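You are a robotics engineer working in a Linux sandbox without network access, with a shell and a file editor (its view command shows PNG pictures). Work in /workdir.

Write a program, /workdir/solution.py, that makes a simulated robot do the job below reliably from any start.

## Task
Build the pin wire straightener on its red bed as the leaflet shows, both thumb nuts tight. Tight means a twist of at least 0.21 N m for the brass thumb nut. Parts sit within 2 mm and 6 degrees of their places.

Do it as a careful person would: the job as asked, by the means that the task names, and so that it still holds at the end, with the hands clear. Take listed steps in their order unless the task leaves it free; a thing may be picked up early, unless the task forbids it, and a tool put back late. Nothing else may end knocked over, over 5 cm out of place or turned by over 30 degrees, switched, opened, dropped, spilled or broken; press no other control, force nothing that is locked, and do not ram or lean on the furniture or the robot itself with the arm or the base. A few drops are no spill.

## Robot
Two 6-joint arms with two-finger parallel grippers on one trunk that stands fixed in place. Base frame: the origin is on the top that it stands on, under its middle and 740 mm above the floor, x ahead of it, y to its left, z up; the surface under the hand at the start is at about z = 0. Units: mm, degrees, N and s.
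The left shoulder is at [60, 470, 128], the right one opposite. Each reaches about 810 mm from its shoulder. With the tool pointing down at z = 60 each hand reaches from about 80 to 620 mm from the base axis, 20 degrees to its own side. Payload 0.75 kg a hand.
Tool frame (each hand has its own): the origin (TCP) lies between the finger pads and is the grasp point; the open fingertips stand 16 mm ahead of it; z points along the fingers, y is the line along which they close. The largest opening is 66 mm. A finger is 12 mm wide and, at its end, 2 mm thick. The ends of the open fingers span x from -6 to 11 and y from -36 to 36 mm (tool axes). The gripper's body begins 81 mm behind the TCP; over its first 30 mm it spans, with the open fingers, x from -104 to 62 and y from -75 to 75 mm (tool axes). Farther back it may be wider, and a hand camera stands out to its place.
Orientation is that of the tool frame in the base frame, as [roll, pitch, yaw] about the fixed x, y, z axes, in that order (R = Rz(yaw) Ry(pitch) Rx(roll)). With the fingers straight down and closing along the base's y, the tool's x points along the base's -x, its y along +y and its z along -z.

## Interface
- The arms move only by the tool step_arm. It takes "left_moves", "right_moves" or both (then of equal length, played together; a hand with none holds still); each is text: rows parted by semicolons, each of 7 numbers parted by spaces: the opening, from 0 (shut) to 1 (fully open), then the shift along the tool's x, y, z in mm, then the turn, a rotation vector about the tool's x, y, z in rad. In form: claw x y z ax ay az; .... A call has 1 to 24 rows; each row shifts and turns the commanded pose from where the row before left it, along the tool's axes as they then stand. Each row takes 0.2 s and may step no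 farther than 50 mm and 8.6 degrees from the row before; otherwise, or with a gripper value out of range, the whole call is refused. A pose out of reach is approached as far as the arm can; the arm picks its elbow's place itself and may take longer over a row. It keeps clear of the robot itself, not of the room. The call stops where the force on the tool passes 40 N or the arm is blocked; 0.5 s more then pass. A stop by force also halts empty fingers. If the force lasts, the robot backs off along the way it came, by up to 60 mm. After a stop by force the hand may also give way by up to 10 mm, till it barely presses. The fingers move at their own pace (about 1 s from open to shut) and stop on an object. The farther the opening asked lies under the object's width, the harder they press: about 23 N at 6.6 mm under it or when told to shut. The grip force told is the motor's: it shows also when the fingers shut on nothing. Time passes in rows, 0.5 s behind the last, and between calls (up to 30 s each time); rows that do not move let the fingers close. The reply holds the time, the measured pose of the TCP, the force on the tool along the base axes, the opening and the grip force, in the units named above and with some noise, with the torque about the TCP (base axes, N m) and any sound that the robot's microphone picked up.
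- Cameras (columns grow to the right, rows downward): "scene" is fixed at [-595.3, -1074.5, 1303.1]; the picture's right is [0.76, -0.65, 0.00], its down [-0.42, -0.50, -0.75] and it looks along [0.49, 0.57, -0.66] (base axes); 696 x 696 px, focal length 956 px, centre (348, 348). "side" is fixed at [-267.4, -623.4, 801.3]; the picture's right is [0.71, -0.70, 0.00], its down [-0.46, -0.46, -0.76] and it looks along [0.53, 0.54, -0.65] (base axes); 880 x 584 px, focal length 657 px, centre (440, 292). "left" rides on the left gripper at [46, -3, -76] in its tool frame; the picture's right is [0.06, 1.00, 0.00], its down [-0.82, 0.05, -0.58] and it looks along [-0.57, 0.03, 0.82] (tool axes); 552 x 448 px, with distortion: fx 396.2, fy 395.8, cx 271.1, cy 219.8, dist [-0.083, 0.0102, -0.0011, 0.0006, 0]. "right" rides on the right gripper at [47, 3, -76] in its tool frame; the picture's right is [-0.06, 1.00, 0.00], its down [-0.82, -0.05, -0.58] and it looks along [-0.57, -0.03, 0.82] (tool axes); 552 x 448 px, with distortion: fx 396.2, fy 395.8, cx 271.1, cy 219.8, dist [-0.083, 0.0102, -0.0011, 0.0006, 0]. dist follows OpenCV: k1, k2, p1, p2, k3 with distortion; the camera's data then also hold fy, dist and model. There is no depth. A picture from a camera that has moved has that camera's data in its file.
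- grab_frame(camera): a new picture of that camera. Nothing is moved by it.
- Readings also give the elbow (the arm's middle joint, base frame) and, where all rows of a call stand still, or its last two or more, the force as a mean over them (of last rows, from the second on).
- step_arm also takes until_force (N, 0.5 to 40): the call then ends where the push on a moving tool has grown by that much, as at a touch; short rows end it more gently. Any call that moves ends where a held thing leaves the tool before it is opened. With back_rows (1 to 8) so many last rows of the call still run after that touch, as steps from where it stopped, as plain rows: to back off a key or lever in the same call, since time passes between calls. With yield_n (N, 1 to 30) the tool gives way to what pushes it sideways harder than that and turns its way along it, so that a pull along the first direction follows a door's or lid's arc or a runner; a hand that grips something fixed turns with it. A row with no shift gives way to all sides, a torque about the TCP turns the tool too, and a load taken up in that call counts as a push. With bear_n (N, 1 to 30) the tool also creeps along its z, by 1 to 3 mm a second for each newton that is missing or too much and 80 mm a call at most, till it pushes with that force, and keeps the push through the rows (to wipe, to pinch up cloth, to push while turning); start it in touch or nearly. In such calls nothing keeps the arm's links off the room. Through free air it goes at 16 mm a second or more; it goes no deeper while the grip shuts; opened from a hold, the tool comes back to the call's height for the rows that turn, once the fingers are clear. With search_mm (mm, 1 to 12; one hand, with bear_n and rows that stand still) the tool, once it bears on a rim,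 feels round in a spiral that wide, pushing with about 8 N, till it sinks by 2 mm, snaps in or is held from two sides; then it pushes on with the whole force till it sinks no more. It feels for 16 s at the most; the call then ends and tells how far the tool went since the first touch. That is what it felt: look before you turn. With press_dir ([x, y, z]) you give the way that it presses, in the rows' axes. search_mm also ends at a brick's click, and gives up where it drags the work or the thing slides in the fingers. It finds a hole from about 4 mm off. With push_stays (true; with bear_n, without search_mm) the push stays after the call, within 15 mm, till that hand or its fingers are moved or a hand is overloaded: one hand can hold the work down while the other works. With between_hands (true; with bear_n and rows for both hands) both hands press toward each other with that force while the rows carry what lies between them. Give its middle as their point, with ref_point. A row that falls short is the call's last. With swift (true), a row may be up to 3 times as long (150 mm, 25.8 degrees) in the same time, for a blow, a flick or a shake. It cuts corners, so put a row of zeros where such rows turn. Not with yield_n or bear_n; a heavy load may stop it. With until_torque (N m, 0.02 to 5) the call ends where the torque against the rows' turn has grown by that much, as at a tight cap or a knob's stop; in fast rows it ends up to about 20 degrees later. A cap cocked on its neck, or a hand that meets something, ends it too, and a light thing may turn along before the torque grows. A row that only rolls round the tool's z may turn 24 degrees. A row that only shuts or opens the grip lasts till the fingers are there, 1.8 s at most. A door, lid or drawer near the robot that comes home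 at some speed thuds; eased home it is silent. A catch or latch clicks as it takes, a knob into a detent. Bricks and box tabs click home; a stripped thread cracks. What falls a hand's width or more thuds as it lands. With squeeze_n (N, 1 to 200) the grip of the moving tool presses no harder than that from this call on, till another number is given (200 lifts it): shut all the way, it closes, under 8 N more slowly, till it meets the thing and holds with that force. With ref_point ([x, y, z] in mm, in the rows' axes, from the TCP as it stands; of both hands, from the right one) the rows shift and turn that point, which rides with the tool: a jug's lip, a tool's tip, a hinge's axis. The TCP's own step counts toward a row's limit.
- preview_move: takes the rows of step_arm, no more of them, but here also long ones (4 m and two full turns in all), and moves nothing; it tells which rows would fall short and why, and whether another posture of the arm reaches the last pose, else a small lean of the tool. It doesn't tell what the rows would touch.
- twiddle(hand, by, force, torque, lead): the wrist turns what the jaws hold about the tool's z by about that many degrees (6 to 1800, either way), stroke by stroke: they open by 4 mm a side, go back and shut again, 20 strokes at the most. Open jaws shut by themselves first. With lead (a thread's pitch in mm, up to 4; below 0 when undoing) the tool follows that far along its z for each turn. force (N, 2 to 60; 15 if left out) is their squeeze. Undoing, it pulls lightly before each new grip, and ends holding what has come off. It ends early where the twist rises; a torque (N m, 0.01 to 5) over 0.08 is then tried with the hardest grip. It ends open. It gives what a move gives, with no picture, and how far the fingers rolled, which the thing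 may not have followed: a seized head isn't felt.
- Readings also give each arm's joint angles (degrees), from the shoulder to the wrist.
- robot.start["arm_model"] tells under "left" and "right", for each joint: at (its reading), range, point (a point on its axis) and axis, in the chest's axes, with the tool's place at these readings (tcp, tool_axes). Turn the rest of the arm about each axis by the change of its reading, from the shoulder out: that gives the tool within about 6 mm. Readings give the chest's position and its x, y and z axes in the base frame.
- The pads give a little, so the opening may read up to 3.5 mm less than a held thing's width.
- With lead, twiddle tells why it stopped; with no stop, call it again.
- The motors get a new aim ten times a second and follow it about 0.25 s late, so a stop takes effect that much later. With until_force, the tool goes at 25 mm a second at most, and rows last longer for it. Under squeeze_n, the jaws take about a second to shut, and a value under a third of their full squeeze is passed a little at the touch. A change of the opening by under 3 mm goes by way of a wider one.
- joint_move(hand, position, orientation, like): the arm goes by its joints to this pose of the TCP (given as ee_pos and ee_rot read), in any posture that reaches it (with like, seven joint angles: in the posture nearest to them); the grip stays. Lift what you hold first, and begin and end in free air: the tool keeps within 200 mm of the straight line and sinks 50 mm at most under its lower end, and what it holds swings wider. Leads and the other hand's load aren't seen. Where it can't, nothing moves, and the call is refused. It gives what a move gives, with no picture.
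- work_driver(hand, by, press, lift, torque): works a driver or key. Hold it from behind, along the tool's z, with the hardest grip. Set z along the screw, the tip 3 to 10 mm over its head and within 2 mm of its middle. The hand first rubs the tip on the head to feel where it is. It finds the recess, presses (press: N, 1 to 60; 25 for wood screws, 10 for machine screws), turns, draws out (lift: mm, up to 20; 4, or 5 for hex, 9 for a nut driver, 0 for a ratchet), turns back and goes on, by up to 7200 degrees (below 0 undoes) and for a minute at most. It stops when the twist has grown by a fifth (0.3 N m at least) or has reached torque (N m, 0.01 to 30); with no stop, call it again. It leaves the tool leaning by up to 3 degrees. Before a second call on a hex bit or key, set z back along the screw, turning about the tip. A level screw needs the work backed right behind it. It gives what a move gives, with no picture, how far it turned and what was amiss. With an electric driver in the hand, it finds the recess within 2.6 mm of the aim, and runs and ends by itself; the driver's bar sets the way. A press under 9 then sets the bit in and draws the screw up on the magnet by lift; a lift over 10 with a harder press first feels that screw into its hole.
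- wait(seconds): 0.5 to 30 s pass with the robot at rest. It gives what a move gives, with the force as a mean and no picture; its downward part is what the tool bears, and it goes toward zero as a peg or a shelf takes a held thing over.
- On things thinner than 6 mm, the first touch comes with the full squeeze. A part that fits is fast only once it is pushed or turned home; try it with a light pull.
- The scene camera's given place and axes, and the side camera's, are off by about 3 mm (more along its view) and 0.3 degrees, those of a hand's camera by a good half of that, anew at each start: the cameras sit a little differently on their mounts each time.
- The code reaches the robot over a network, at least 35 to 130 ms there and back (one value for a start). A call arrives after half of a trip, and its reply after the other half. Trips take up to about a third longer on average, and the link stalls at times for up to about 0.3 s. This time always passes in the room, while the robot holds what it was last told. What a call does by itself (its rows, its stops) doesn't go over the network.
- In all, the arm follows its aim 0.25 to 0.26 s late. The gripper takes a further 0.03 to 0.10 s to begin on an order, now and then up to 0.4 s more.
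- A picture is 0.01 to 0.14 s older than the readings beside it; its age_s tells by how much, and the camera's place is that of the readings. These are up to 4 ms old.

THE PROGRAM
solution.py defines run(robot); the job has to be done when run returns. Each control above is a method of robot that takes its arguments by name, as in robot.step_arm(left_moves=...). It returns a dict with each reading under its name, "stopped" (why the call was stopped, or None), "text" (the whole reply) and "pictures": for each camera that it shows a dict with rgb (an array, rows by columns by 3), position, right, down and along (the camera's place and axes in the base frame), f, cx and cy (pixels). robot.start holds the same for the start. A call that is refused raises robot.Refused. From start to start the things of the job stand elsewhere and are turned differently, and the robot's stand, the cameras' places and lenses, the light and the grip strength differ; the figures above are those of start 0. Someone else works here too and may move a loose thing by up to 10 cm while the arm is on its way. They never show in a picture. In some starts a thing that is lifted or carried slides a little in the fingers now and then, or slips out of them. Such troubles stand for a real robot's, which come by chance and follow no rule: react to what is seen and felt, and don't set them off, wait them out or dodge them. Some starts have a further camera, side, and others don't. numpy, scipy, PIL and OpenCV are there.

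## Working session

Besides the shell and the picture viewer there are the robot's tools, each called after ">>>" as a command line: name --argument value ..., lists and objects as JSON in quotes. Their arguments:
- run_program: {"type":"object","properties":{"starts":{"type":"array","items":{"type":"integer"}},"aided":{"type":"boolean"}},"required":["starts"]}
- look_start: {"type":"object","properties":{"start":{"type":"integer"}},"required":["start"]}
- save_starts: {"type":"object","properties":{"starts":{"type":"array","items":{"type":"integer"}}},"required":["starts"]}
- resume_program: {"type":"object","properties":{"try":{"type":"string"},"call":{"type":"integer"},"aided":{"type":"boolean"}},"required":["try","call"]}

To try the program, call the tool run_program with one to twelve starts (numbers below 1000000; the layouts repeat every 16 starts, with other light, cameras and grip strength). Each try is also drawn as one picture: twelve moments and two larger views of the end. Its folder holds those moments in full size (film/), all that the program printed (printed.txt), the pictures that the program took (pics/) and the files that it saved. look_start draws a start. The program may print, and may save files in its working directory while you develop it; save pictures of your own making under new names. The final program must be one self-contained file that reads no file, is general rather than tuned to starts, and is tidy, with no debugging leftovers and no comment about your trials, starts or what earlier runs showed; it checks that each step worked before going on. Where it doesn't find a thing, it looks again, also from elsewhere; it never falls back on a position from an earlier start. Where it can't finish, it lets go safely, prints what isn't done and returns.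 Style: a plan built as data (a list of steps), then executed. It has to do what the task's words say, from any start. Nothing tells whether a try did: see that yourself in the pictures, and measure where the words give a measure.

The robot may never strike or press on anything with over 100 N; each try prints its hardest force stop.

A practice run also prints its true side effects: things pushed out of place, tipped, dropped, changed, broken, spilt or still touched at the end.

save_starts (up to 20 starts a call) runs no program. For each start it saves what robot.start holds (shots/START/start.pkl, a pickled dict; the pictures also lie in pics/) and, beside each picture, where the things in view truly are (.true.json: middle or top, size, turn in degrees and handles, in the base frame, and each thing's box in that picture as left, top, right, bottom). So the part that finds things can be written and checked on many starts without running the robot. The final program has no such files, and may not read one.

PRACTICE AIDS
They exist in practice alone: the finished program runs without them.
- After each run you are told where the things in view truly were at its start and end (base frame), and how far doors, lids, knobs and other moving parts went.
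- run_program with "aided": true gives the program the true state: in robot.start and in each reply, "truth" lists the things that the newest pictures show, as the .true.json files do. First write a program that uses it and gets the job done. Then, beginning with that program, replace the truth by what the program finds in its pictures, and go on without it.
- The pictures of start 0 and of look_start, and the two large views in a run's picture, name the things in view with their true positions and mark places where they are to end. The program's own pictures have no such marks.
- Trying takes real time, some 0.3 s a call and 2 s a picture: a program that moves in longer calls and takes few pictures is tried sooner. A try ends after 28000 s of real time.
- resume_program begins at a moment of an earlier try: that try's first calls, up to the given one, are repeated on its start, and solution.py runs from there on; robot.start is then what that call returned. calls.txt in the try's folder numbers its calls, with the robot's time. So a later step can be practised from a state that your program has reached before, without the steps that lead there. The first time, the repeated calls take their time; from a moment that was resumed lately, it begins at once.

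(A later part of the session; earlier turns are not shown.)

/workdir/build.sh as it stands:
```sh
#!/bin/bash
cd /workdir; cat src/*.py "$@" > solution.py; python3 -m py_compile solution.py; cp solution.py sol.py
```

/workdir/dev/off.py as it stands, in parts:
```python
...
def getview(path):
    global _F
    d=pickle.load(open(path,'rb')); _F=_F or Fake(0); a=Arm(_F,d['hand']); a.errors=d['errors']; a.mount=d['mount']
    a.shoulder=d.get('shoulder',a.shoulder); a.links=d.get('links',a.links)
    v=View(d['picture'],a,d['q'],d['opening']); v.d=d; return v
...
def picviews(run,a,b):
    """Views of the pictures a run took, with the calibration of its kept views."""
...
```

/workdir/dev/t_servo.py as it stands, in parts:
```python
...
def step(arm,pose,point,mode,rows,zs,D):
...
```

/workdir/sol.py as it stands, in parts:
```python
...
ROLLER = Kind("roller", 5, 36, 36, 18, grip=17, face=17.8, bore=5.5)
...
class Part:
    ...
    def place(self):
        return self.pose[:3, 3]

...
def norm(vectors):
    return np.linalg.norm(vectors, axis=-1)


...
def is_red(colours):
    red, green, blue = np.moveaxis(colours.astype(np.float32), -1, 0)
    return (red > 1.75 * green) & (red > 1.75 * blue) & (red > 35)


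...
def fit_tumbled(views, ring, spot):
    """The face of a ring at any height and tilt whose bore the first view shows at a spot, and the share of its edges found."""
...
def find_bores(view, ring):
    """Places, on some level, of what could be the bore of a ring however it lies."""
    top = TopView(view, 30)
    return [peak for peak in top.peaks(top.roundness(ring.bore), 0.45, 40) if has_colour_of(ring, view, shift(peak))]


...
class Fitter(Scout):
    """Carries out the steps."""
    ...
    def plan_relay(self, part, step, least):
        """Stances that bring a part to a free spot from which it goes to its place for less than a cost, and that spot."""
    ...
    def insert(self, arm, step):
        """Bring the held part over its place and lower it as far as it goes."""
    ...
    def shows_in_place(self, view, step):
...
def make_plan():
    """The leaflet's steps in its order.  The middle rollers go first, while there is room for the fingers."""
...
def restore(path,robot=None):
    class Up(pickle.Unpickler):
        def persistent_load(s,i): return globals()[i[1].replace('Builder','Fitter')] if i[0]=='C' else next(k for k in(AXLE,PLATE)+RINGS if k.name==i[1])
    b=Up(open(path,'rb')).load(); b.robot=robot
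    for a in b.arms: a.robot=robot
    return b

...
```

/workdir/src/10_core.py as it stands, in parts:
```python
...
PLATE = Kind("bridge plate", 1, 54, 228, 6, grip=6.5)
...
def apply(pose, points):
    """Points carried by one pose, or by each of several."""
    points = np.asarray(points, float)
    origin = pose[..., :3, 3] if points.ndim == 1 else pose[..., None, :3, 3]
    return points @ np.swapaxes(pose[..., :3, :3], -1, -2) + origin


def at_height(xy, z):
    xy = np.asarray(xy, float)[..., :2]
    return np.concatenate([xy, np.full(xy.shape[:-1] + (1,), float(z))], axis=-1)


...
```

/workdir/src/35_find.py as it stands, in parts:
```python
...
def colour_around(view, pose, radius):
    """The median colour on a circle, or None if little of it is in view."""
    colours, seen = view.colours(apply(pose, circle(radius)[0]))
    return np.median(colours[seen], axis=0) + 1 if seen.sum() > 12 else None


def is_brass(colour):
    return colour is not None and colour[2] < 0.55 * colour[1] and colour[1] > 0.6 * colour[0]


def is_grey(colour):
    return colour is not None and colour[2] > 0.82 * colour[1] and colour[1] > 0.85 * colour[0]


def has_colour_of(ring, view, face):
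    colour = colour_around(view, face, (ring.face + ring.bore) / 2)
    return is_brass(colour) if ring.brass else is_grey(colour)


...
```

```bash
cd /workdir && cat src/60_build.py; cat dev/harness.py dev/t_all.py
```

```text
# ---------------------------------------------------------------------------------------
# Taking a part and putting it in its place
# ---------------------------------------------------------------------------------------

@dataclass(frozen=True)
class Step:
    """One thing to do to one part on the bed."""
    verb: str
    kind: Kind
    seat: tuple  # the part's place in the bed's frame
    entry: float  # height of its underside where it first meets the hole, axle, stud or thread
    floor: float  # height of its underside at the end

    def __str__(self):
        return f"{self.verb} the {self.kind.name} at ({self.seat[0]:g}, {self.seat[1]:g}) on the bed"

    @property
    def rise(self):
        """How far above its place the part begins to go down."""
        return self.entry - self.floor + HOVER

    @property
    def caught(self):
        """The height under which the part can only drop into its place."""
        return self.floor + 2.5 if self.kind in (PLATE, NUT) else self.entry - 6


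ATTEMPTS = 8
TOUCH = 5.0  # N by which the push grows when the tool is held up
# Where to aim beside the believed place when a part doesn't go in: ahead and sideways of the hand.
ASIDES = [(0, 0), (0, 0), (1.2, 0), (-1.2, 0), (0, 1.2), (0, -1.2), (1.3, 1.3), (-1.3, -1.3), (1.3, -1.3), (-1.3, 1.3)]
PITCH, WRIST_SWING, NUT_OPENING = 1.25, 155.0, NUT.width + 16
# The twist to go for, and the least that leaves 0.21 N m after the wrist's friction.
TIGHT, TIGHT_ENOUGH = 0.36, 0.29


class Fitter(Scout):
    """Carries out the steps."""

    def __init__(self, robot):
        super().__init__(robot)
        self.shunned = []  # tool poses from which the present step has gone wrong
        self.trail = []  # places where its part has been

    def goal(self, step, underside=None):
        """The pose of a step's part with its underside at a height; by default, in its place."""
        underside = step.floor if underside is None else underside
        return self.bench.bed @ shift([*step.seat, underside + step.kind.height])

    # Fine moves.  `tool_at` gives the tool's pose for each height of a point on it.

    def centre(self, arm, tool_at, point, height, tolerance, tries, limit):
        """Steer a point of the tool over its place while it sinks to a height, unless it is held up."""
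        for _ in range(tries):
            now = apply(arm.pose, point)
            miss = norm((apply(tool_at(now[2]), point) - now)[:2])
            LOG("   centre", miss, now[2] - height, arm.push)
            if (miss < tolerance and abs(now[2] - height) < 2) or arm.push > limit:
                break
            arm.steer(tool_at(height if now[2] < height - 1.5 else max(height - 0.5, now[2] - 2 - (now[2] - height) / 3)))

    def sink(self, arm, tool_at, point, height, stride, limit):
        """Lower a point of the tool step by step, until it is at a height or is held up; gives where it ends."""
        now, owed = apply(arm.pose, point)[2], 0.0
        while now > height + 0.7 and arm.push < limit and owed < 20:
            wanted = max(now - stride, height - 1)
            arm.steer(tool_at(wanted))
            now = apply(arm.pose, point)[2]
            owed = max(0.0, owed + now - wanted)
            LOG("   sink", apply(arm.pose, point) - apply(tool_at(height), point), arm.reply[arm.hand + "_contact_force"])
        return now

    # Taking

    def sight(self, part, view):
        """Correct a part's place from a close view; gives whether it is there."""
        if part.kind is AXLE:
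            top = find_axle_top(view, part.place, 8)
            pose, support = (part.pose, 0) if top is None else (shift(top - part.place) @ part.pose, 1)
        else:
            self.note_rings(view, part.place, 110)
            pose, support = find_face(view, part.kind, part.pose, 14)
        LOG("  sight", part.kind.name, part.place, pose[:3, 3], support)
        if support > 0.55:
            part.pose = pose
        return support > 0.55

    def take(self, part, stance):
        arm, kind, opening = stance.arm, part.kind, pick_opening(part)
        self.trail.append(part.place)
        view = self.look_from(arm, stance.tool(part.pose) @ shift(-UP * LOOK_BACK), opening)
        found = self.sight(part, view)
        keep_view("look_" + kind.name, view, part=part.pose)
        grasp = stance.tool(part.pose)
        depth = apply(grasp, TIP)[2]
        self.shunned.append(grasp)
        if not found:
            self.bench.parts.remove(part)
            raise Trouble(f"the {kind.name} is not where it was")
        beside = [solid for solid in self.bench.solids(without=part) if solid.top > depth]
        if not arm.reaches(grasp, -3) or clearance(arm, arm.joints_for(grasp)[None], hand_points(opening), beside, 1) < -2:
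            raise Trouble(f"there is no room to take the {kind.name} that way")

        def tool_at(height):
            return grasp @ shift(UP * (height - depth) / grasp[2, 2])

        arm.move(tool_at(part.place[2] + 18), 12)
        self.centre(arm, tool_at, TIP, part.place[2] + 4, 1.5, 7, arm.push + TOUCH)
        down = self.sink(arm, tool_at, TIP, depth, 6, arm.push + TOUCH) < depth + 3
        arm.ease()
        if down:
            arm.set_opening(0)
            arm.rest(2)
        LOG("  grip", down, arm.width, arm.reply[arm.hand + "_finger_force"], (inverse(grasp) @ arm.pose)[:3, 3])
        held = self.find_grip(arm, part, stance) if abs(arm.width - kind.width + 1) < 3.5 else None
        if held is None or norm((held - stance.held)[:2, 3]) > 6:
            keep_view("miss_" + kind.name, arm.look(), part=part.pose)
            arm.set_opening(opening)
            arm.retreat(grasp @ shift(-UP * LOOK_BACK))
            raise Trouble(f"the fingers did not close well on the {kind.name}")
        self.bench.parts.remove(part)
        self.shunned.pop()
        arm.held = Part(kind, held)
        arm.lift(LIFT)
        self.check_held(arm)

    def find_grip(self, arm, part, stance):
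        """The pose in the tool's frame of a part just gripped.  The fingers have centred it, and squared it, where it lay."""
        view, held = arm.look(), inverse(arm.pose) @ part.pose @ turn("z", stance.spin)
        attitude = turn("y", np.degrees(np.arctan2(-held[0, 2], -held[2, 2])) - 180)
        held = shift(held[:3, 3] * [1, 0, 1]) @ attitude @ turn("z", 90 * round(yaw_of(inverse(attitude) @ held) / 90))
        if part.kind is not AXLE:
            seen, support = find_face(view, part.kind, view.tool @ held, 10)
            LOG("  in hand", (inverse(held) @ inverse(view.tool) @ seen)[:3, 3], support)
            if support > 0.55:
                held = inverse(view.tool) @ seen
        keep_view("shut_" + part.kind.name, view, held=held)
        return held

    def still_holds(self, arm):
        """Whether the held part is still in the fingers.  If not they are opened, to let go of anything else."""
        kind = arm.held.kind
        self.trail += list(np.linspace(self.trail[-1], arm.pose[:3, 3], 4))
        if arm.width < kind.width - 5:
            held, arm.held = arm.held, None
            arm.set_opening(release_opening(kind))
            keep_view("slip_" + kind.name, arm.look(), held=held.pose)
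        return arm.held is not None

    def check_held(self, arm):
        name = arm.held.kind.name
        if not self.still_holds(arm):
            raise Trouble(f"the {name} slipped out of the fingers")

    def fetch(self, step):
        """Take the part of a step's kind that is nearest to its place, by way of the table if need be; gives the arm."""
        kind, goal = step.kind, self.goal(step)
        if self.missing([kind]):
            self.spots.clear()
            self.search([kind], trail=self.trail, most=12)
        if not self.bench.loose(kind):
            raise Trouble(f"no {kind.name} is to be seen")
        part = min(self.bench.loose(kind), key=lambda part: (not part.tumbled, norm(part.place - goal[:3, 3])))
        plan, cost = (None, np.inf) if part.tumbled else plan_transfer(self.arms, self.bench, part, goal, step.rise, self.shunned)
        LOG("STEP", step, part.place, cost, plan and (plan[0].arm.hand, int(np.degrees(np.arctan2(-plan[0].held[0, 2], -plan[0].held[2, 2]))), int(plan[0].spin), int(plan[1].spin)))
        if cost > 70 and kind is not AXLE:
            relay, spot = self.plan_relay(part, step, cost)
            if relay:
                self.take(part, relay[0])
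                self.set_down(relay[1], spot)
                return self.fetch(step)
        if plan is None:
            raise Trouble(f"no hand can bring the {kind.name} to its place")
        self.take(part, plan[0])
        return plan[0].arm

    def plan_relay(self, part, step, least):
        """Stances that bring a part to a free spot from which it goes to its place for less than a cost, and that spot."""
        goal, best, count = self.goal(step), (None, None), 0
        for spot in free_spots(self.bench, part.kind, (goal[:3, 3] + part.place) / 2)[:40]:
            onward = plan_transfer(self.arms, self.bench, Part(part.kind, spot), goal, step.rise)[1]
            if onward < 45:
                relay, first = plan_transfer(self.arms, self.bench, part, spot, LIFT, self.shunned)
                LOG("  relay", spot[:3, 3], yaw_of(spot), first, onward)
                if first + onward < least:
                    best, least = (relay, spot), first + onward
                count += 1
                if count >= (4 if best[0] else 12):
                    break
        return best

    # Putting

    def measure_grip(self, arm):
        """See how a ring or the plate now sits in the fingers."""
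        part, view = arm.held, arm.look()
        believed = view.tool @ part.pose
        seen, support = find_face(view, part.kind, believed, 10)
        change = inverse(believed) @ seen
        LOG("  hover", change[:3, 3], np.degrees(Rotation.from_matrix(change[:3, :3]).as_rotvec()), support)
        keep_view("hover_" + part.kind.name, view, held=part.pose, bed=self.bench.bed)
        if support > 0.55:
            part.pose = part.pose @ change

    def measure_foot(self, arm, tool_at, step, limit):
        """See where a held axle's foot is, by holding it in front of the dark hole."""
        part, hole = arm.held, self.goal(step, step.entry - AXLE.height)[:3, 3]
        foot = apply(part.pose, -UP * AXLE.height)
        for height, ahead in ((12, 0), (10, 3), (14, -3)):
            camera = apply(tool_at(step.entry + height), arm.mount[:3, 3]) - hole
            aside = shift(at_height(camera * ((height + 1.5) / (camera[2] - height) - (4.9 + ahead) / norm(camera[:2])), 0))
            self.centre(arm, lambda z: aside @ tool_at(z), foot, step.entry + height, 1.5, 5, limit)
            view = arm.look()
            keep_view("hover_axle", view, held=part.pose, bed=self.bench.bed)
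            seen = find_axle_foot(view, apply(view.tool, foot), hole)
            if seen is not None:
                part.pose = shift((apply(inverse(view.tool), seen) - foot) * [1, 0, 1]) @ part.pose
                return

    def insert(self, arm, step):
        """Bring the held part over its place and lower it as far as it goes."""
        kind, part, aside = step.kind, arm.held, np.eye(4)
        stance = best_stance(arm, part.pose, Part(kind, self.goal(step)), self.bench.solids(), step.rise, self.shunned)
        if not np.isfinite(stance.cost):
            raise Trouble(f"the {kind.name} can't be put in its place as it is held")

        def tool_at(underside):
            return self.goal(step, underside) @ turn("z", stance.spin) @ aside @ inverse(part.pose)

        self.travel(arm, tool_at(step.entry + HOVER))
        limit = arm.push + TOUCH
        for offset in ASIDES:
            self.check_held(arm)
            aside = np.eye(4)
            if kind is AXLE:
                self.measure_foot(arm, tool_at, step, limit)
            else:
                self.measure_grip(arm)
            aside, foot = shift([*offset, 0]), apply(part.pose, -UP * kind.height)
            self.centre(arm, tool_at, foot, step.entry + 3, 0.6, 12, limit)
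            height = self.sink(arm, tool_at, foot, step.entry - 4.5, 2, limit)
            if height < step.entry - 3:
                height = self.sink(arm, tool_at, foot, step.floor, 5, limit)
                if height > step.floor + 2:
                    height = self.sink(arm, tool_at, foot, step.floor, 2, limit + TOUCH)
            self.check_held(arm)
            if height < step.caught:
                return
            LOG("  STALL", height - step.entry)
            keep_view("stall_" + kind.name, arm.look(), held=part.pose, bed=self.bench.bed)
            if height > step.entry + 1.5:
                # Touching early means that the part has slid down in the fingers.
                part.pose = part.pose @ shift(UP * (step.entry - height))
            arm.ease()
            arm.retreat(tool_at(step.entry + 16))
        self.shunned.append(arm.pose)
        raise Trouble(f"the {kind.name} does not go into its place")

    def let_go(self, arm, rise):
        kind, arm.held = arm.held.kind, None
        arm.ease()
        arm.set_opening(release_opening(kind))
        arm.lift(rise)

    def set_down(self, stance, spot):
        """Stand the held part on the table."""
        arm, part = stance.arm, stance.arm.held
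        foot = apply(part.pose, -UP * part.kind.height)

        def tool_at(underside):
            return shift(UP * underside) @ spot @ turn("z", stance.spin) @ inverse(part.pose)

        self.travel(arm, tool_at(LIFT))
        self.check_held(arm)
        limit = arm.push + TOUCH
        self.sink(arm, tool_at, foot, 8, 8, limit)
        self.sink(arm, tool_at, foot, -8, 2.5, limit)
        self.check_held(arm)
        self.bench.parts.append(Part(part.kind, spot))
        self.let_go(arm, LIFT)

    def clear_hands(self):
        """Set whatever a hand still holds down on the table."""
        for arm in self.arms:
            if arm.held and self.still_holds(arm):
                kind, solids = arm.held.kind, self.bench.solids()
                spots = free_spots(self.bench, kind, arm.pose[:3, 3])[:12]
                stances = [best_stance(arm, arm.held.pose, Part(kind, spot), solids, LIFT) for spot in spots]
                if not any(np.isfinite(stance.cost) for stance in stances):
                    raise Trouble(f"there is no room to set the {kind.name} down")
                self.set_down(*min(zip(stances, spots), key=lambda option: option[0].cost))

    def shows_in_place(self, view, step):
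        goal = self.goal(step)
        if step.kind is AXLE:
            top = find_axle_top(view, goal[:3, 3], 5)
            LOG("  check", None if top is None else top - goal[:3, 3])
            return top is not None and norm(top - goal[:3, 3]) < 3
        seen, support = fit_face(view, step.kind, goal)
        LOG("  check", (seen - goal)[:3, 3], support)
        return support > 0.35 and norm((seen - goal)[:3, 3]) < 2 and (step.kind is PLATE or has_colour_of(step.kind, view, seen))

    def confirm(self, step):
        """Enter a step's part as built if it shows in its place, from where the nearer hand is or else from farther off."""
        part = Part(step.kind, self.goal(step), built=True)
        arm = min(self.arms, key=lambda arm: norm(arm.pose[:3, 3] - part.place))
        self.bench.parts.append(part)
        shown = False
        try:
            view = arm.look()
            keep_view("done_" + step.kind.name, view, part=part.pose, bed=self.bench.bed)
            shown = self.shows_in_place(view, step)
            for turned in (25, -25):
                pose = None if shown else self.viewpoint(arm, part.place, arm.heading_to(part.place) + turned, 0, 190)
                if pose is not None:
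                    shown = self.shows_in_place(self.look_from(arm, pose), step)
        finally:
            if not shown:
                self.bench.parts.remove(part)
        return shown

    def put(self, step):
        # A part that left the fingers over its place may have fallen into it.
        was_there = any(norm((place - self.goal(step)[:3, 3])[:2]) < 40 for place in self.trail)
        if was_there and self.missing([step.kind]) and self.confirm(step):
            return
        arm = self.fetch(step)
        self.insert(arm, step)
        self.let_go(arm, step.rise + 15)
        if not self.confirm(step):
            raise Trouble(f"the {step.kind.name} does not show in its place")

    # The thumb nuts

    def nut_height(self, view, step, underside):
        """The height of the underside of a nut on its stud, as seen near a guess; the guess if it doesn't show."""
        guess = self.goal(step, underside)
        seen, support = find_face(view, NUT, guess, 8)
        ray, miss = seen[:3, 3] - view.pose[:3, 3], (guess - seen)[:2, 3]
        along = miss @ ray[:2] / (ray[:2] @ ray[:2])
        LOG("  nut", underside + along * ray[2], support, norm(miss - along * ray[:2]))
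        return underside + along * ray[2] if support > 0.55 and norm(miss - along * ray[:2]) < 2 else underside

    def twist_home(self, arm):
        """Turn a seated nut on in small steps until the twist is high or the fingers slide; gives the twist reached."""
        twists, most = [0.0, 0.0], 0.0
        while len(twists) < 24 and most < TIGHT and arm.q[5] < JOINT_HIGH[5] - 3:
            arm.roll(2, 1.1)
            twists.append(arm.twist)
            most = max(most, np.mean(twists[-3:]))
        LOG("   tighten", arm.q[5], np.array(twists[2:]), arm.reply[arm.hand + "_finger_force"])
        return most

    def tighten(self, step):
        """Turn a nut down its stud by strokes of the wrist, looking at its height after each, until it is tight."""
        stud, point, underside = self.goal(step)[:3, 3], UP * FINGER_TIP, step.entry
        arm = min(self.arms, key=lambda arm: norm((stud - arm.shoulder)[:2]) - 100 * self.in_the_way(arm)
                  + 1000 * ~arm.reaches(tool_pose(stud + UP * 60, arm.heading_to(stud)), 20))

        def tool_at(tips):
            return tool_pose(at_height(stud, tips), arm.heading_to(stud) + WRIST_SWING, 0, point)

        arm.opening = NUT_OPENING
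        self.travel(arm, tool_at(underside + NUT.height + 20))
        underside = self.nut_height(arm.look(), step, underside)
        for _ in range(14):
            tips = underside + NUT.height - NUT.grip
            self.centre(arm, tool_at, point, tips, 1.0, 9, arm.push + TOUCH)
            arm.ease()
            arm.set_opening(0)
            arm.rest(2)
            if abs(arm.width - NUT.width + 1) > 3.5:
                arm.set_opening(NUT_OPENING)
                raise Trouble("the fingers did not close on the thumb nut")
            if underside > step.entry - 1:
                # A light push starts the thread.
                self.sink(arm, tool_at, point, tips - 4, 1.5, arm.push + 3)
            start = arm.q[5]
            stopped = arm.roll(WRIST_SWING - start, 20, until_torque=0.15)["stopped"]
            LOG("  stroke", start, arm.q[5], bool(stopped), arm.twist, arm.reply[arm.hand + "_contact_force"], arm.width)
            underside = max(step.floor, underside - PITCH * (arm.q[5] - start) / 360)
            twist = self.twist_home(arm) if stopped and underside < step.floor + 2 else 0.0
            arm.set_opening(NUT_OPENING)
            view = arm.look()
            keep_view("stroke", view, part=self.goal(step, underside))
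            underside = self.nut_height(view, step, underside)
            if twist > TIGHT_ENOUGH and underside < step.floor + 1.5:
                arm.lift(LIFT)
                return
            arm.roll(-WRIST_SWING - arm.q[5], 22)
        raise Trouble("the thumb nut does not come tight")

    def do(self, step):
        """Carry out a step; after a mishap, clear the hands and try again."""
        self.shunned, self.trail = [], []
        for _ in range(ATTEMPTS):
            try:
                self.clear_hands()
                return getattr(self, step.verb)(step)
            except Trouble as trouble:
                LOG("TROUBLE", trouble)
                checkpoint(self, "trouble")
                mishap = trouble
        raise mishap


def make_plan():
    """The leaflet's steps in its order.  The middle rollers go first, while there is room for the fingers."""
    axle_top = HOLE_FLOOR + AXLE.height
    plan = [Step("put", AXLE, tuple(hole), BED_TOP, HOLE_FLOOR) for hole in HOLES]
    plan += [Step("put", SPACER, tuple(hole), axle_top, BED_TOP) for hole in HOLES]
    plan += [Step("put", ROLLER, tuple(hole), axle_top, BED_TOP + SPACER.height) for hole in HOLES[[2, 1, 3, 0, 4]]]
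    plan += [Step("put", PLATE, (0, 0), STUD_TOP, POST_TOP)]
    for stud in STUDS:
        plan += [Step("put", NUT, tuple(stud), STUD_TOP, THREAD_START),
                 Step("tighten", NUT, tuple(stud), THREAD_START, POST_TOP + PLATE.height)]
    return plan



# ---- dev harness
import pickle,time,os,traceback
np.set_printoptions(precision=2,suppress=True,linewidth=190)
_out=None; _R=None
def LOG(*a):
    global _out
    if _out is None: _out=open('out.txt','w')
    print(f'[{_R.n} {_R.t:.0f}]' if _R else '',*[round(float(x),2) if isinstance(x,(float,np.floating)) else x for x in a],file=_out,flush=True)
class Proxy:
    def __init__(s,r,n=0): s.r=r; s.n=n; s.t=0; s.start=r.start; s.Refused=r.Refused; s.pics=0; s._tr=s.truth=None
    def __getattr__(s,k):
        f=getattr(s.r,k)
        def g(**kw):
            rep=f(**kw); s.n+=1; s.t=rep.get('time',s.t); s.truth=rep.get('truth') if rep.get('pictures') else getattr(s,'_tr',None); s._tr=s.truth
            if k not in('step_arm','grab_frame') or rep.get('stopped') or len(kw)>1: LOG('    >',k,{a:b for a,b in kw.items() if 'moves' not in a},'::',rep['text'].split('\n')[0][:300] if not rep.get('stopped') else rep['stopped'])
            for l in rep['text'].split('\n'):
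                if any(w in l for w in('sound','heard','microphone','thud','click','crack')): LOG('    SOUND',l[:200],[k for k in rep if 'sound' in k or 'hear' in k])
            return rep
        return g
def keep(name,obj):
    pickle.dump(obj,open(name+'.pkl','wb'))
def keep_view(tag,v,**extra):
    keep(f'view_{_R.n:04d}_{tag}',dict(picture=v.picture,hand=v.arm.hand,q=v.q,opening=v.opening,errors=v.arm.errors,mount=v.arm.mount,shoulder=v.arm.shoulder,links=v.arm.links,truth=_R.truth,**extra))
def checkpoint(b,tag):
    rob=b.robot; b.robot=None
    for a in b.arms: a.robot=None
    views,si=b.views,b.sightings; b.views=[next(v for v in views if v.arm is a) for a in b.arms]; b.sightings=[]
    def cv(o):
        if isinstance(o,Kind): return ('K',o.name)
    class Pk(pickle.Pickler):
        def persistent_id(s,o): return ('K',o.name) if isinstance(o,Kind) else ('C',o.__name__) if isinstance(o,type) and o.__name__ in globals() and globals()[o.__name__] is o and o.__name__!='Rotation' else None
    Pk(open(f'ck_{_R.n:04d}_{tag}.pkl','wb')).dump(b); b.robot=rob; b.views,b.sightings=views,si
    for a in b.arms: a.robot=rob
def restore(path,robot=None):
    class Up(pickle.Unpickler):
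        def persistent_load(s,i): return globals()[i[1].replace('Builder','Fitter')] if i[0]=='C' else next(k for k in(AXLE,PLATE)+RINGS if k.name==i[1])
    b=Up(open(path,'rb')).load(); b.robot=robot
    for a in b.arms: a.robot=robot
    return b

_T=[]
def TRACE(a,before,aim):
    if _R: _T.append(dict(n=_R.n,t=_R.t,hand=a.hand,q0=before,aim=aim,q=a.q,lag=a.lag,F=a.reply[a.hand+'_contact_force'],M=a.reply[a.hand+'_ft_torque'],w=a.width,held=a.held and a.held.kind.name,j=a.reply[a.hand+'_joint angles']))
def run(robot):
    global _R
    _R=robot=Proxy(robot); b=Fitter(robot); i=-1
    try:
        b.find_bed(); b.calibrate_arms(); b.survey(); checkpoint(b,'survey')
        for p in b.bench.parts: LOG(p.kind.name,p.place,p.quality)
        for i,step in enumerate(make_plan()):
            try: b.do(step)
            except Trouble as e:
                print('trouble',i,e)
                if any(a.held for a in b.arms) or i>=15: break
            checkpoint(b,f'step{i}')
        b.park()
    except Trouble as e: print('trouble',i,e)
    except Exception: print('crash',i); LOG(traceback.format_exc())
    finally: keep('trace',_T)
```

```bash
cd /workdir && cat dev/off.py dev/show.py; ls runs; ls runs/014_start36 | grep ck_
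```

```text
import sys,pickle,json,glob,time; sys.path.insert(0,'/workdir')
from sol import *
np.set_printoptions(precision=2,suppress=True,linewidth=170)
class Fake:
    def __init__(s,k): s.start=pickle.load(open(f'/workdir/shots/{k}/start.pkl','rb'))
def load(run):
    k=int(run.split('start')[-1]); d=pickle.load(open(f'/workdir/runs/{run}/data.pkl','rb')); R=Fake(k)
    arms={h:Arm(R,h) for h in('left','right')}
    for a,e in zip(arms.values(),d['errors']): a.errors=e
    d['bedpose']=d['bed'] if np.ndim(d['bed'])==2 else flat_pose(*d['bed']); d['k']=k
    d['arms']=arms; d['views']=[View(p,arms[h],q,o) for h,p,q,o in d['views']]; d['fixed']=[View(p) for p in d['fixed']]
    return d
def truth(k):
    T={}
    for f in glob.glob(f'/workdir/shots/{k%16}/pics/*.true.json'):
        d=json.load(open(f))
        for t in (d if isinstance(d,list) else d.get('things',d.get('truth'))): T[(t['name'],tuple(np.round(t['centre']).astype(int)))]=t
    return [(n,np.array(t['centre'])) for (n,_),t in T.items()]
def true_bench(k):
    R=Fake(k); arms=[Arm(R,h) for h in('left','right')]; T=truth(k); B=Bench([a.shoulder for a in arms])
    ax=np.mean([c for n,c in T if 'axle' in n],axis=0); 
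    pl=[c for n,c in T if 'plate' in n]; bed=pl[0][:2]-[70,-290] if pl else ax[:2]-[50,280]
    B.bed=flat_pose(*bed,0); B.rack=flat_pose(*(bed+[50,280]),0); B.stand=flat_pose(*(bed+[70,-290]),0)
    B.leaflet=find_leaflet([View(p) for c,p in R.start['pictures'].items() if c in('scene','side')])
    B.parts=[Part(AXLE,B.rack@shift([*s,60])) for s in RACK_SLOTS]+[Part(PLATE,B.stand@shift([0,0,24]))]
    for n,c in T:
        for kd in(SPACER,ROLLER):
            if kd.name in n and 'axle' not in n: B.parts.append(Part(kd,shift([*c[:2],kd.height])))
    return arms,B
_F=None
def getview(path):
    global _F
    d=pickle.load(open(path,'rb')); _F=_F or Fake(0); a=Arm(_F,d['hand']); a.errors=d['errors']; a.mount=d['mount']
    a.shoulder=d.get('shoulder',a.shoulder); a.links=d.get('links',a.links)
    v=View(d['picture'],a,d['q'],d['opening']); v.d=d; return v
def crop(v,c,k=3,size=(300,300),marks=(),gain=1):
    M=np.array([[k,0,size[0]/2-k*c[0]],[0,k,size[1]/2-k*c[1]]],float); im=cv2.warpAffine(np.clip(v.picture['rgb']*float(gain),0,255).astype(np.uint8),M,size,flags=cv2.INTER_CUBIC)
    for P,col in marks:
        for q in v.project(P): cv2.circle(im,tuple((M@[*q,1]).round().astype(int).tolist()),1,col,-1)
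    return im
def sheet(ims,cols,name='v/a.png'):
    ims=list(ims)+[ims[0]*0]*(-len(ims)%cols); cv2.imwrite('/workdir/'+name,np.vstack([np.hstack(ims[i:i+cols]) for i in range(0,len(ims),cols)])[...,::-1])
def true_bed(k):
    k%=16; dy={2:50,5:100,13:200}.get(k,0 if k in(0,4,9,15) else -50)
    return None if 0 else flat_pose(280 if k in(0,1,6,7,8,11) else 330,10+dy,0)
def picviews(run,a,b):
    """Views of the pictures a run took, with the calibration of its kept views."""
    arms={}
    for f in sorted(glob.glob(f'/workdir/runs/{run}/view_*'))[::-3]:
        if len(arms)==2: break
        v=getview(f); arms.setdefault(v.arm.hand,v.arm)
    out=[]
    for f in sorted(glob.glob(f'/workdir/runs/{run}/pics/*.json'),key=lambda f:int(f.split('/')[-1].split('_')[0])):
        n,h=f.split('/')[-1][:-5].split('_')
        if a<=int(n)<=b and h in arms:
            p=json.load(open(f)); p['rgb']=cv2.imread(f[:-4]+'png')[...,::-1].copy(); A=arms[h]
            v=View(p,A,A._solve(camera_pose(p)@inverse(A.mount)),66); v.n=int(n); out.append(v)
    return out
import sys; sys.path.insert(0,'/workdir/dev'); from off import *
# show.py run from to [tags] [cols] [zoom]
run,a,b=sys.argv[1],int(sys.argv[2]),int(sys.argv[3]); tags=sys.argv[4].split(',') if len(sys.argv)>4 and sys.argv[4]!='-' else None
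cols=int(sys.argv[5]) if len(sys.argv)>5 else 5; zoom=float(sys.argv[6]) if len(sys.argv)>6 else 1.0
ims=[]
for f in sorted(glob.glob(f'/workdir/runs/{run}/view_*')):
    n=int(f.split('/')[-1][5:9]); tag=f.split('/')[-1][10:-4]
    if not a<=n<=b or (tags and not any(tag.startswith(t) for t in tags)): continue
    v=getview(f); d=v.d; P=d['part'] if 'part' in d else v.tool@d['held'] if 'held' in d else None
    kind=next((k for k in(AXLE,PLATE)+RINGS if k.name in tag),NUT)
    pts=face_outline(kind)[0][::4] if kind is not AXLE else np.vstack([circle(3.7,0,12)[0],circle(4.9,-50.5,12)[0]])
    im=crop(v,[276,min(224,150/zoom)],zoom,(300,300),[(apply(P,pts),(0,255,0))] if P is not None else [],gain=1.25)
    cv2.putText(im,f'{n} {tag}',(3,14),0,0.5,(255,255,0),1); ims.append(im)
sheet(ims,cols)
002_start0
003_start0
003_start4
003_start9
004_start0
005_start0
005_start13
005_start14
005_start6
006_start0
006_start13
006_start14
006_start6
007_start0
007_start14
008_start2
008_start4
009_start0
009_start1
009_start15
009_start3
009_start4
009_start9
010_start2
011_start16
011_start17
011_start19
011_start20
011_start25
011_start31
011_start7
011_start8
013_start17
014_start32
014_start33
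014_start34
014_start35
014_start36
014_start37
014_start38
014_start39
014_start40
014_start41
014_start42
014_start45
ck_0126_survey.pkl
ck_0189_step0.pkl
ck_0227_step1.pkl
ck_0230_trouble.pkl
ck_0266_step2.pkl
ck_0269_trouble.pkl
ck_0307_step3.pkl
ck_0310_trouble.pkl
ck_0351_step4.pkl
ck_0394_step5.pkl
ck_0430_step6.pkl
ck_0465_step7.pkl
ck_0501_step8.pkl
ck_0538_step9.pkl
ck_0555_trouble.pkl
ck_0558_trouble.pkl
ck_0597_step10.pkl
ck_0613_trouble.pkl
ck_0616_trouble.pkl
ck_0781_trouble.pkl
ck_0804_step11.pkl
ck_0889_step12.pkl
ck_1084_trouble.pkl
ck_1181_trouble.pkl
ck_1301_trouble.pkl
ck_1432_trouble.pkl
ck_1475_trouble.pkl
ck_1521_step13.pkl
ck_1521_trouble.pkl
ck_1567_trouble.pkl
ck_1613_trouble.pkl
ck_1659_trouble.pkl
ck_1706_trouble.pkl
ck_1753_trouble.pkl
ck_1799_step14.pkl
ck_1799_trouble.pkl
ck_1906_trouble.pkl
ck_1915_trouble.pkl
ck_1963_trouble.pkl
ck_2009_trouble.pkl
ck_2057_trouble.pkl
ck_2103_trouble.pkl
```

```bash
cd /workdir && cat > /tmp/t1.py <<'E'
import sys; sys.path.insert(0,'/workdir/dev'); from off import *
import sol
b=restore('/workdir/runs/014_start36/ck_0613_trouble.pkl'); b.__class__=Fitter
print([(p.kind.name,p.place.round()) for p in b.bench.parts if p.kind is ROLLER])
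vs=picviews('014_start36',613,800)
best=None
for v in vs:
    for spot in find_bores(v,ROLLER):
        pose,s=fit_tumbled([v],ROLLER,spot)
        if s>0.65 and norm(pose[:2,3]-[326,-58])<25: print(v.n,pose[:3,3],pose[:3,2],s); best=best or (v,pose)
    if best: break
part=Part(ROLLER,best[1]); b.bench.parts.append(part); b.shunned=[]
t=time.time(); step=make_plan()[11]
r=b.plan_relay(part,step,np.inf); print(time.time()-t, r[0] and (r[0][0].cost,r[0][0].spin,r[0][0].arm.hand,r[0][0].held[:3,2]))
E
timeout 500 python3 /tmp/t1.py; cat out.txt | tail -15; rm -f out.txt
```

```text
[('roller', array([ 245., -203.,   18.])), ('roller', array([ 340., -412.,   18.])), ('roller', array([118., -81.,  18.])), ('roller', array([354.,   6.,  47.]))]
661 [325.18 -57.25  42.75] [-0.57  0.28  0.77] 0.7592592592592593
59.66424608230591 (np.float64(20.718786229753864), np.float64(45.0), 'right', array([ 0.17,  0.  , -0.98]))
   relay [240. -40.  18.] 0.0 27.87 16.62
   relay [240.  20.  18.] 0.0 27.97 17.09
   relay [ 240. -100.   18.] 0.0 27.35 16.6
   relay [440. -40.  18.] 0.0 28.26 21.66
```

```bash
cd /workdir && cat > /tmp/t2.py <<'E'
import sys; sys.path.insert(0,'/workdir/dev'); from off import *
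import sol
# false positives of shows_in_place: test a step on views taken before it was done
plan=[s for s in make_plan() if s.verb=='put']
class B: pass
for run in ('014_start33','014_start34','014_start42','014_start45'):
    fs=[f for f in sorted(glob.glob(f'/workdir/runs/{run}/view_*')) if 'done_' in f]
    res=[]
    for i,f in enumerate(fs[:18]):
        v=getview(f); o=Fitter.__new__(Fitter); o.bench=B(); o.bench.bed=v.d['bed']
        ok=[bool(o.shows_in_place(v,s)) for s in plan]
        res.append(''.join('#' if x else '.' for x in ok))
    print(run,len(fs)); print('\n'.join(f'{i:2d} {r}' for i,r in enumerate(res)))
E
mkdir -p /tmp/w && cd /tmp/w && timeout 500 python3 /tmp/t2.py
```

```text
014_start33 18
 0 #..............#..
 1 .#.............#..
 2 .##............#..
 3 #..#...........#..
 4 ....#.............
 5 ##...#.........#..
 6 ###..##........#..
 7 .##..###.......#..
 8 #.#######......#..
 9 #.####.###.....#..
10 #.#.###..##....#..
11 .###.#..#.##...#..
12 .###.....####..#..
13 #####....#####.#..
14 ...##......##.#...
15 .####......#...#..
16 .#................
17 ...#..............
014_start34 18
 0 #.................
 1 ##................
 2 .##...............
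 3 #.##...........#..
 4 ...##.............
 5 #....#............
 6 ###..##........#..
 7 .##...##.......#..
 8 #.####.##......#..
 9 ...##..###........
10 #.#.##..###....#..
11 .###.#..#.##...#..
12 .#####...####..#..
13 ##.........#.#.#..
14 .####.....###.##..
15 ...##..........#..
16 ###............#..
17 #####..........#..
014_start42 18
 0 #..............#..
 1 ##.............#..
 2 .##............#..
 3 #.##...........#..
 4 ...##..........#..
 5 ##...#............
 6 ###..##........#..
 7 .##..###.......#..
 8 #.####.##......#..
 9 ..###..###.....#..
10 #.#.##...##....#..
11 .###.#..#.##...#..
12 .####....####..#..
13 #####....#####.#..
14 ....#.........##..
15 ..###..........#..
16 #.#............#..
17 #####..........#.#
014_start45 18
 0 #.................
 1 ##.............#..
 2 .##............#..
 3 ..##...........#..
 4 ...##..........#..
 5 #....#............
 6 ###..##........#..
 7 .##....#.......#..
 8 .###..###......#..
 9 .#.##.#.##........
10 #.#.##..###....#..
11 ####.#..####...#..
12 .###.....####..#..
13 ##.#......####.#..
14 .####.....######..
15 ##.............#..
16 ................#.
17 #.#.#..........#.#
```

```bash
cd /workdir && python3 - <<'E'
import re
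p='src/35_find.py'; s=open(p).read()
s=s.replace('''def has_colour_of(ring, view, face):
    colour = colour_around(view, face, (ring.face + ring.bore) / 2)
    return is_brass(colour) if ring.brass else is_grey(colour)
''','''def has_colour_of(kind, view, face):
    """Whether a face has its kind's colour.  The plate's has to hide the red bed."""
    if kind is PLATE:
        colours, seen = view.colours(apply(face, at_height(np.mgrid[-22:23:4, -105:106:5].reshape(2, -1).T, 0)))
        return np.sum(is_red(colours) & seen) < 0.08 * seen.sum()
    colour = colour_around(view, face, (kind.face + kind.bore) / 2)
    return is_brass(colour) if kind.brass else is_grey(colour)
''')
open(p,'w').write(s)
p='src/60_build.py'; s=open(p).read()
s=s.replace("(step.kind is PLATE or has_colour_of(step.kind, view, seen))","has_colour_of(step.kind, view, seen)")
open(p,'w').write(s)
E
./build.sh dev/harness.py dev/t_all.py; cd /tmp/w && timeout 500 python3 /tmp/t2.py | awk '{print $1, substr($2,16,1)}' | tr '\n' ' '
```

```text
014_start33  0 . 1 . 2 . 3 . 4 . 5 . 6 . 7 . 8 . 9 . 10 . 11 . 12 . 13 . 14 . 15 # 16 . 17 . 014_start34  0 . 1 . 2 . 3 . 4 . 5 . 6 . 7 . 8 . 9 . 10 . 11 . 12 . 13 . 14 . 15 # 16 # 17 # 014_start42  0 . 1 . 2 . 3 . 4 . 5 . 6 . 7 . 8 . 9 . 10 . 11 . 12 . 13 . 14 . 15 # 16 # 17 # 014_start45  0 . 1 . 2 . 3 . 4 . 5 . 6 . 7 . 8 . 9 . 10 . 11 . 12 . 13 . 14 . 15 # 16 . 17 # 
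```

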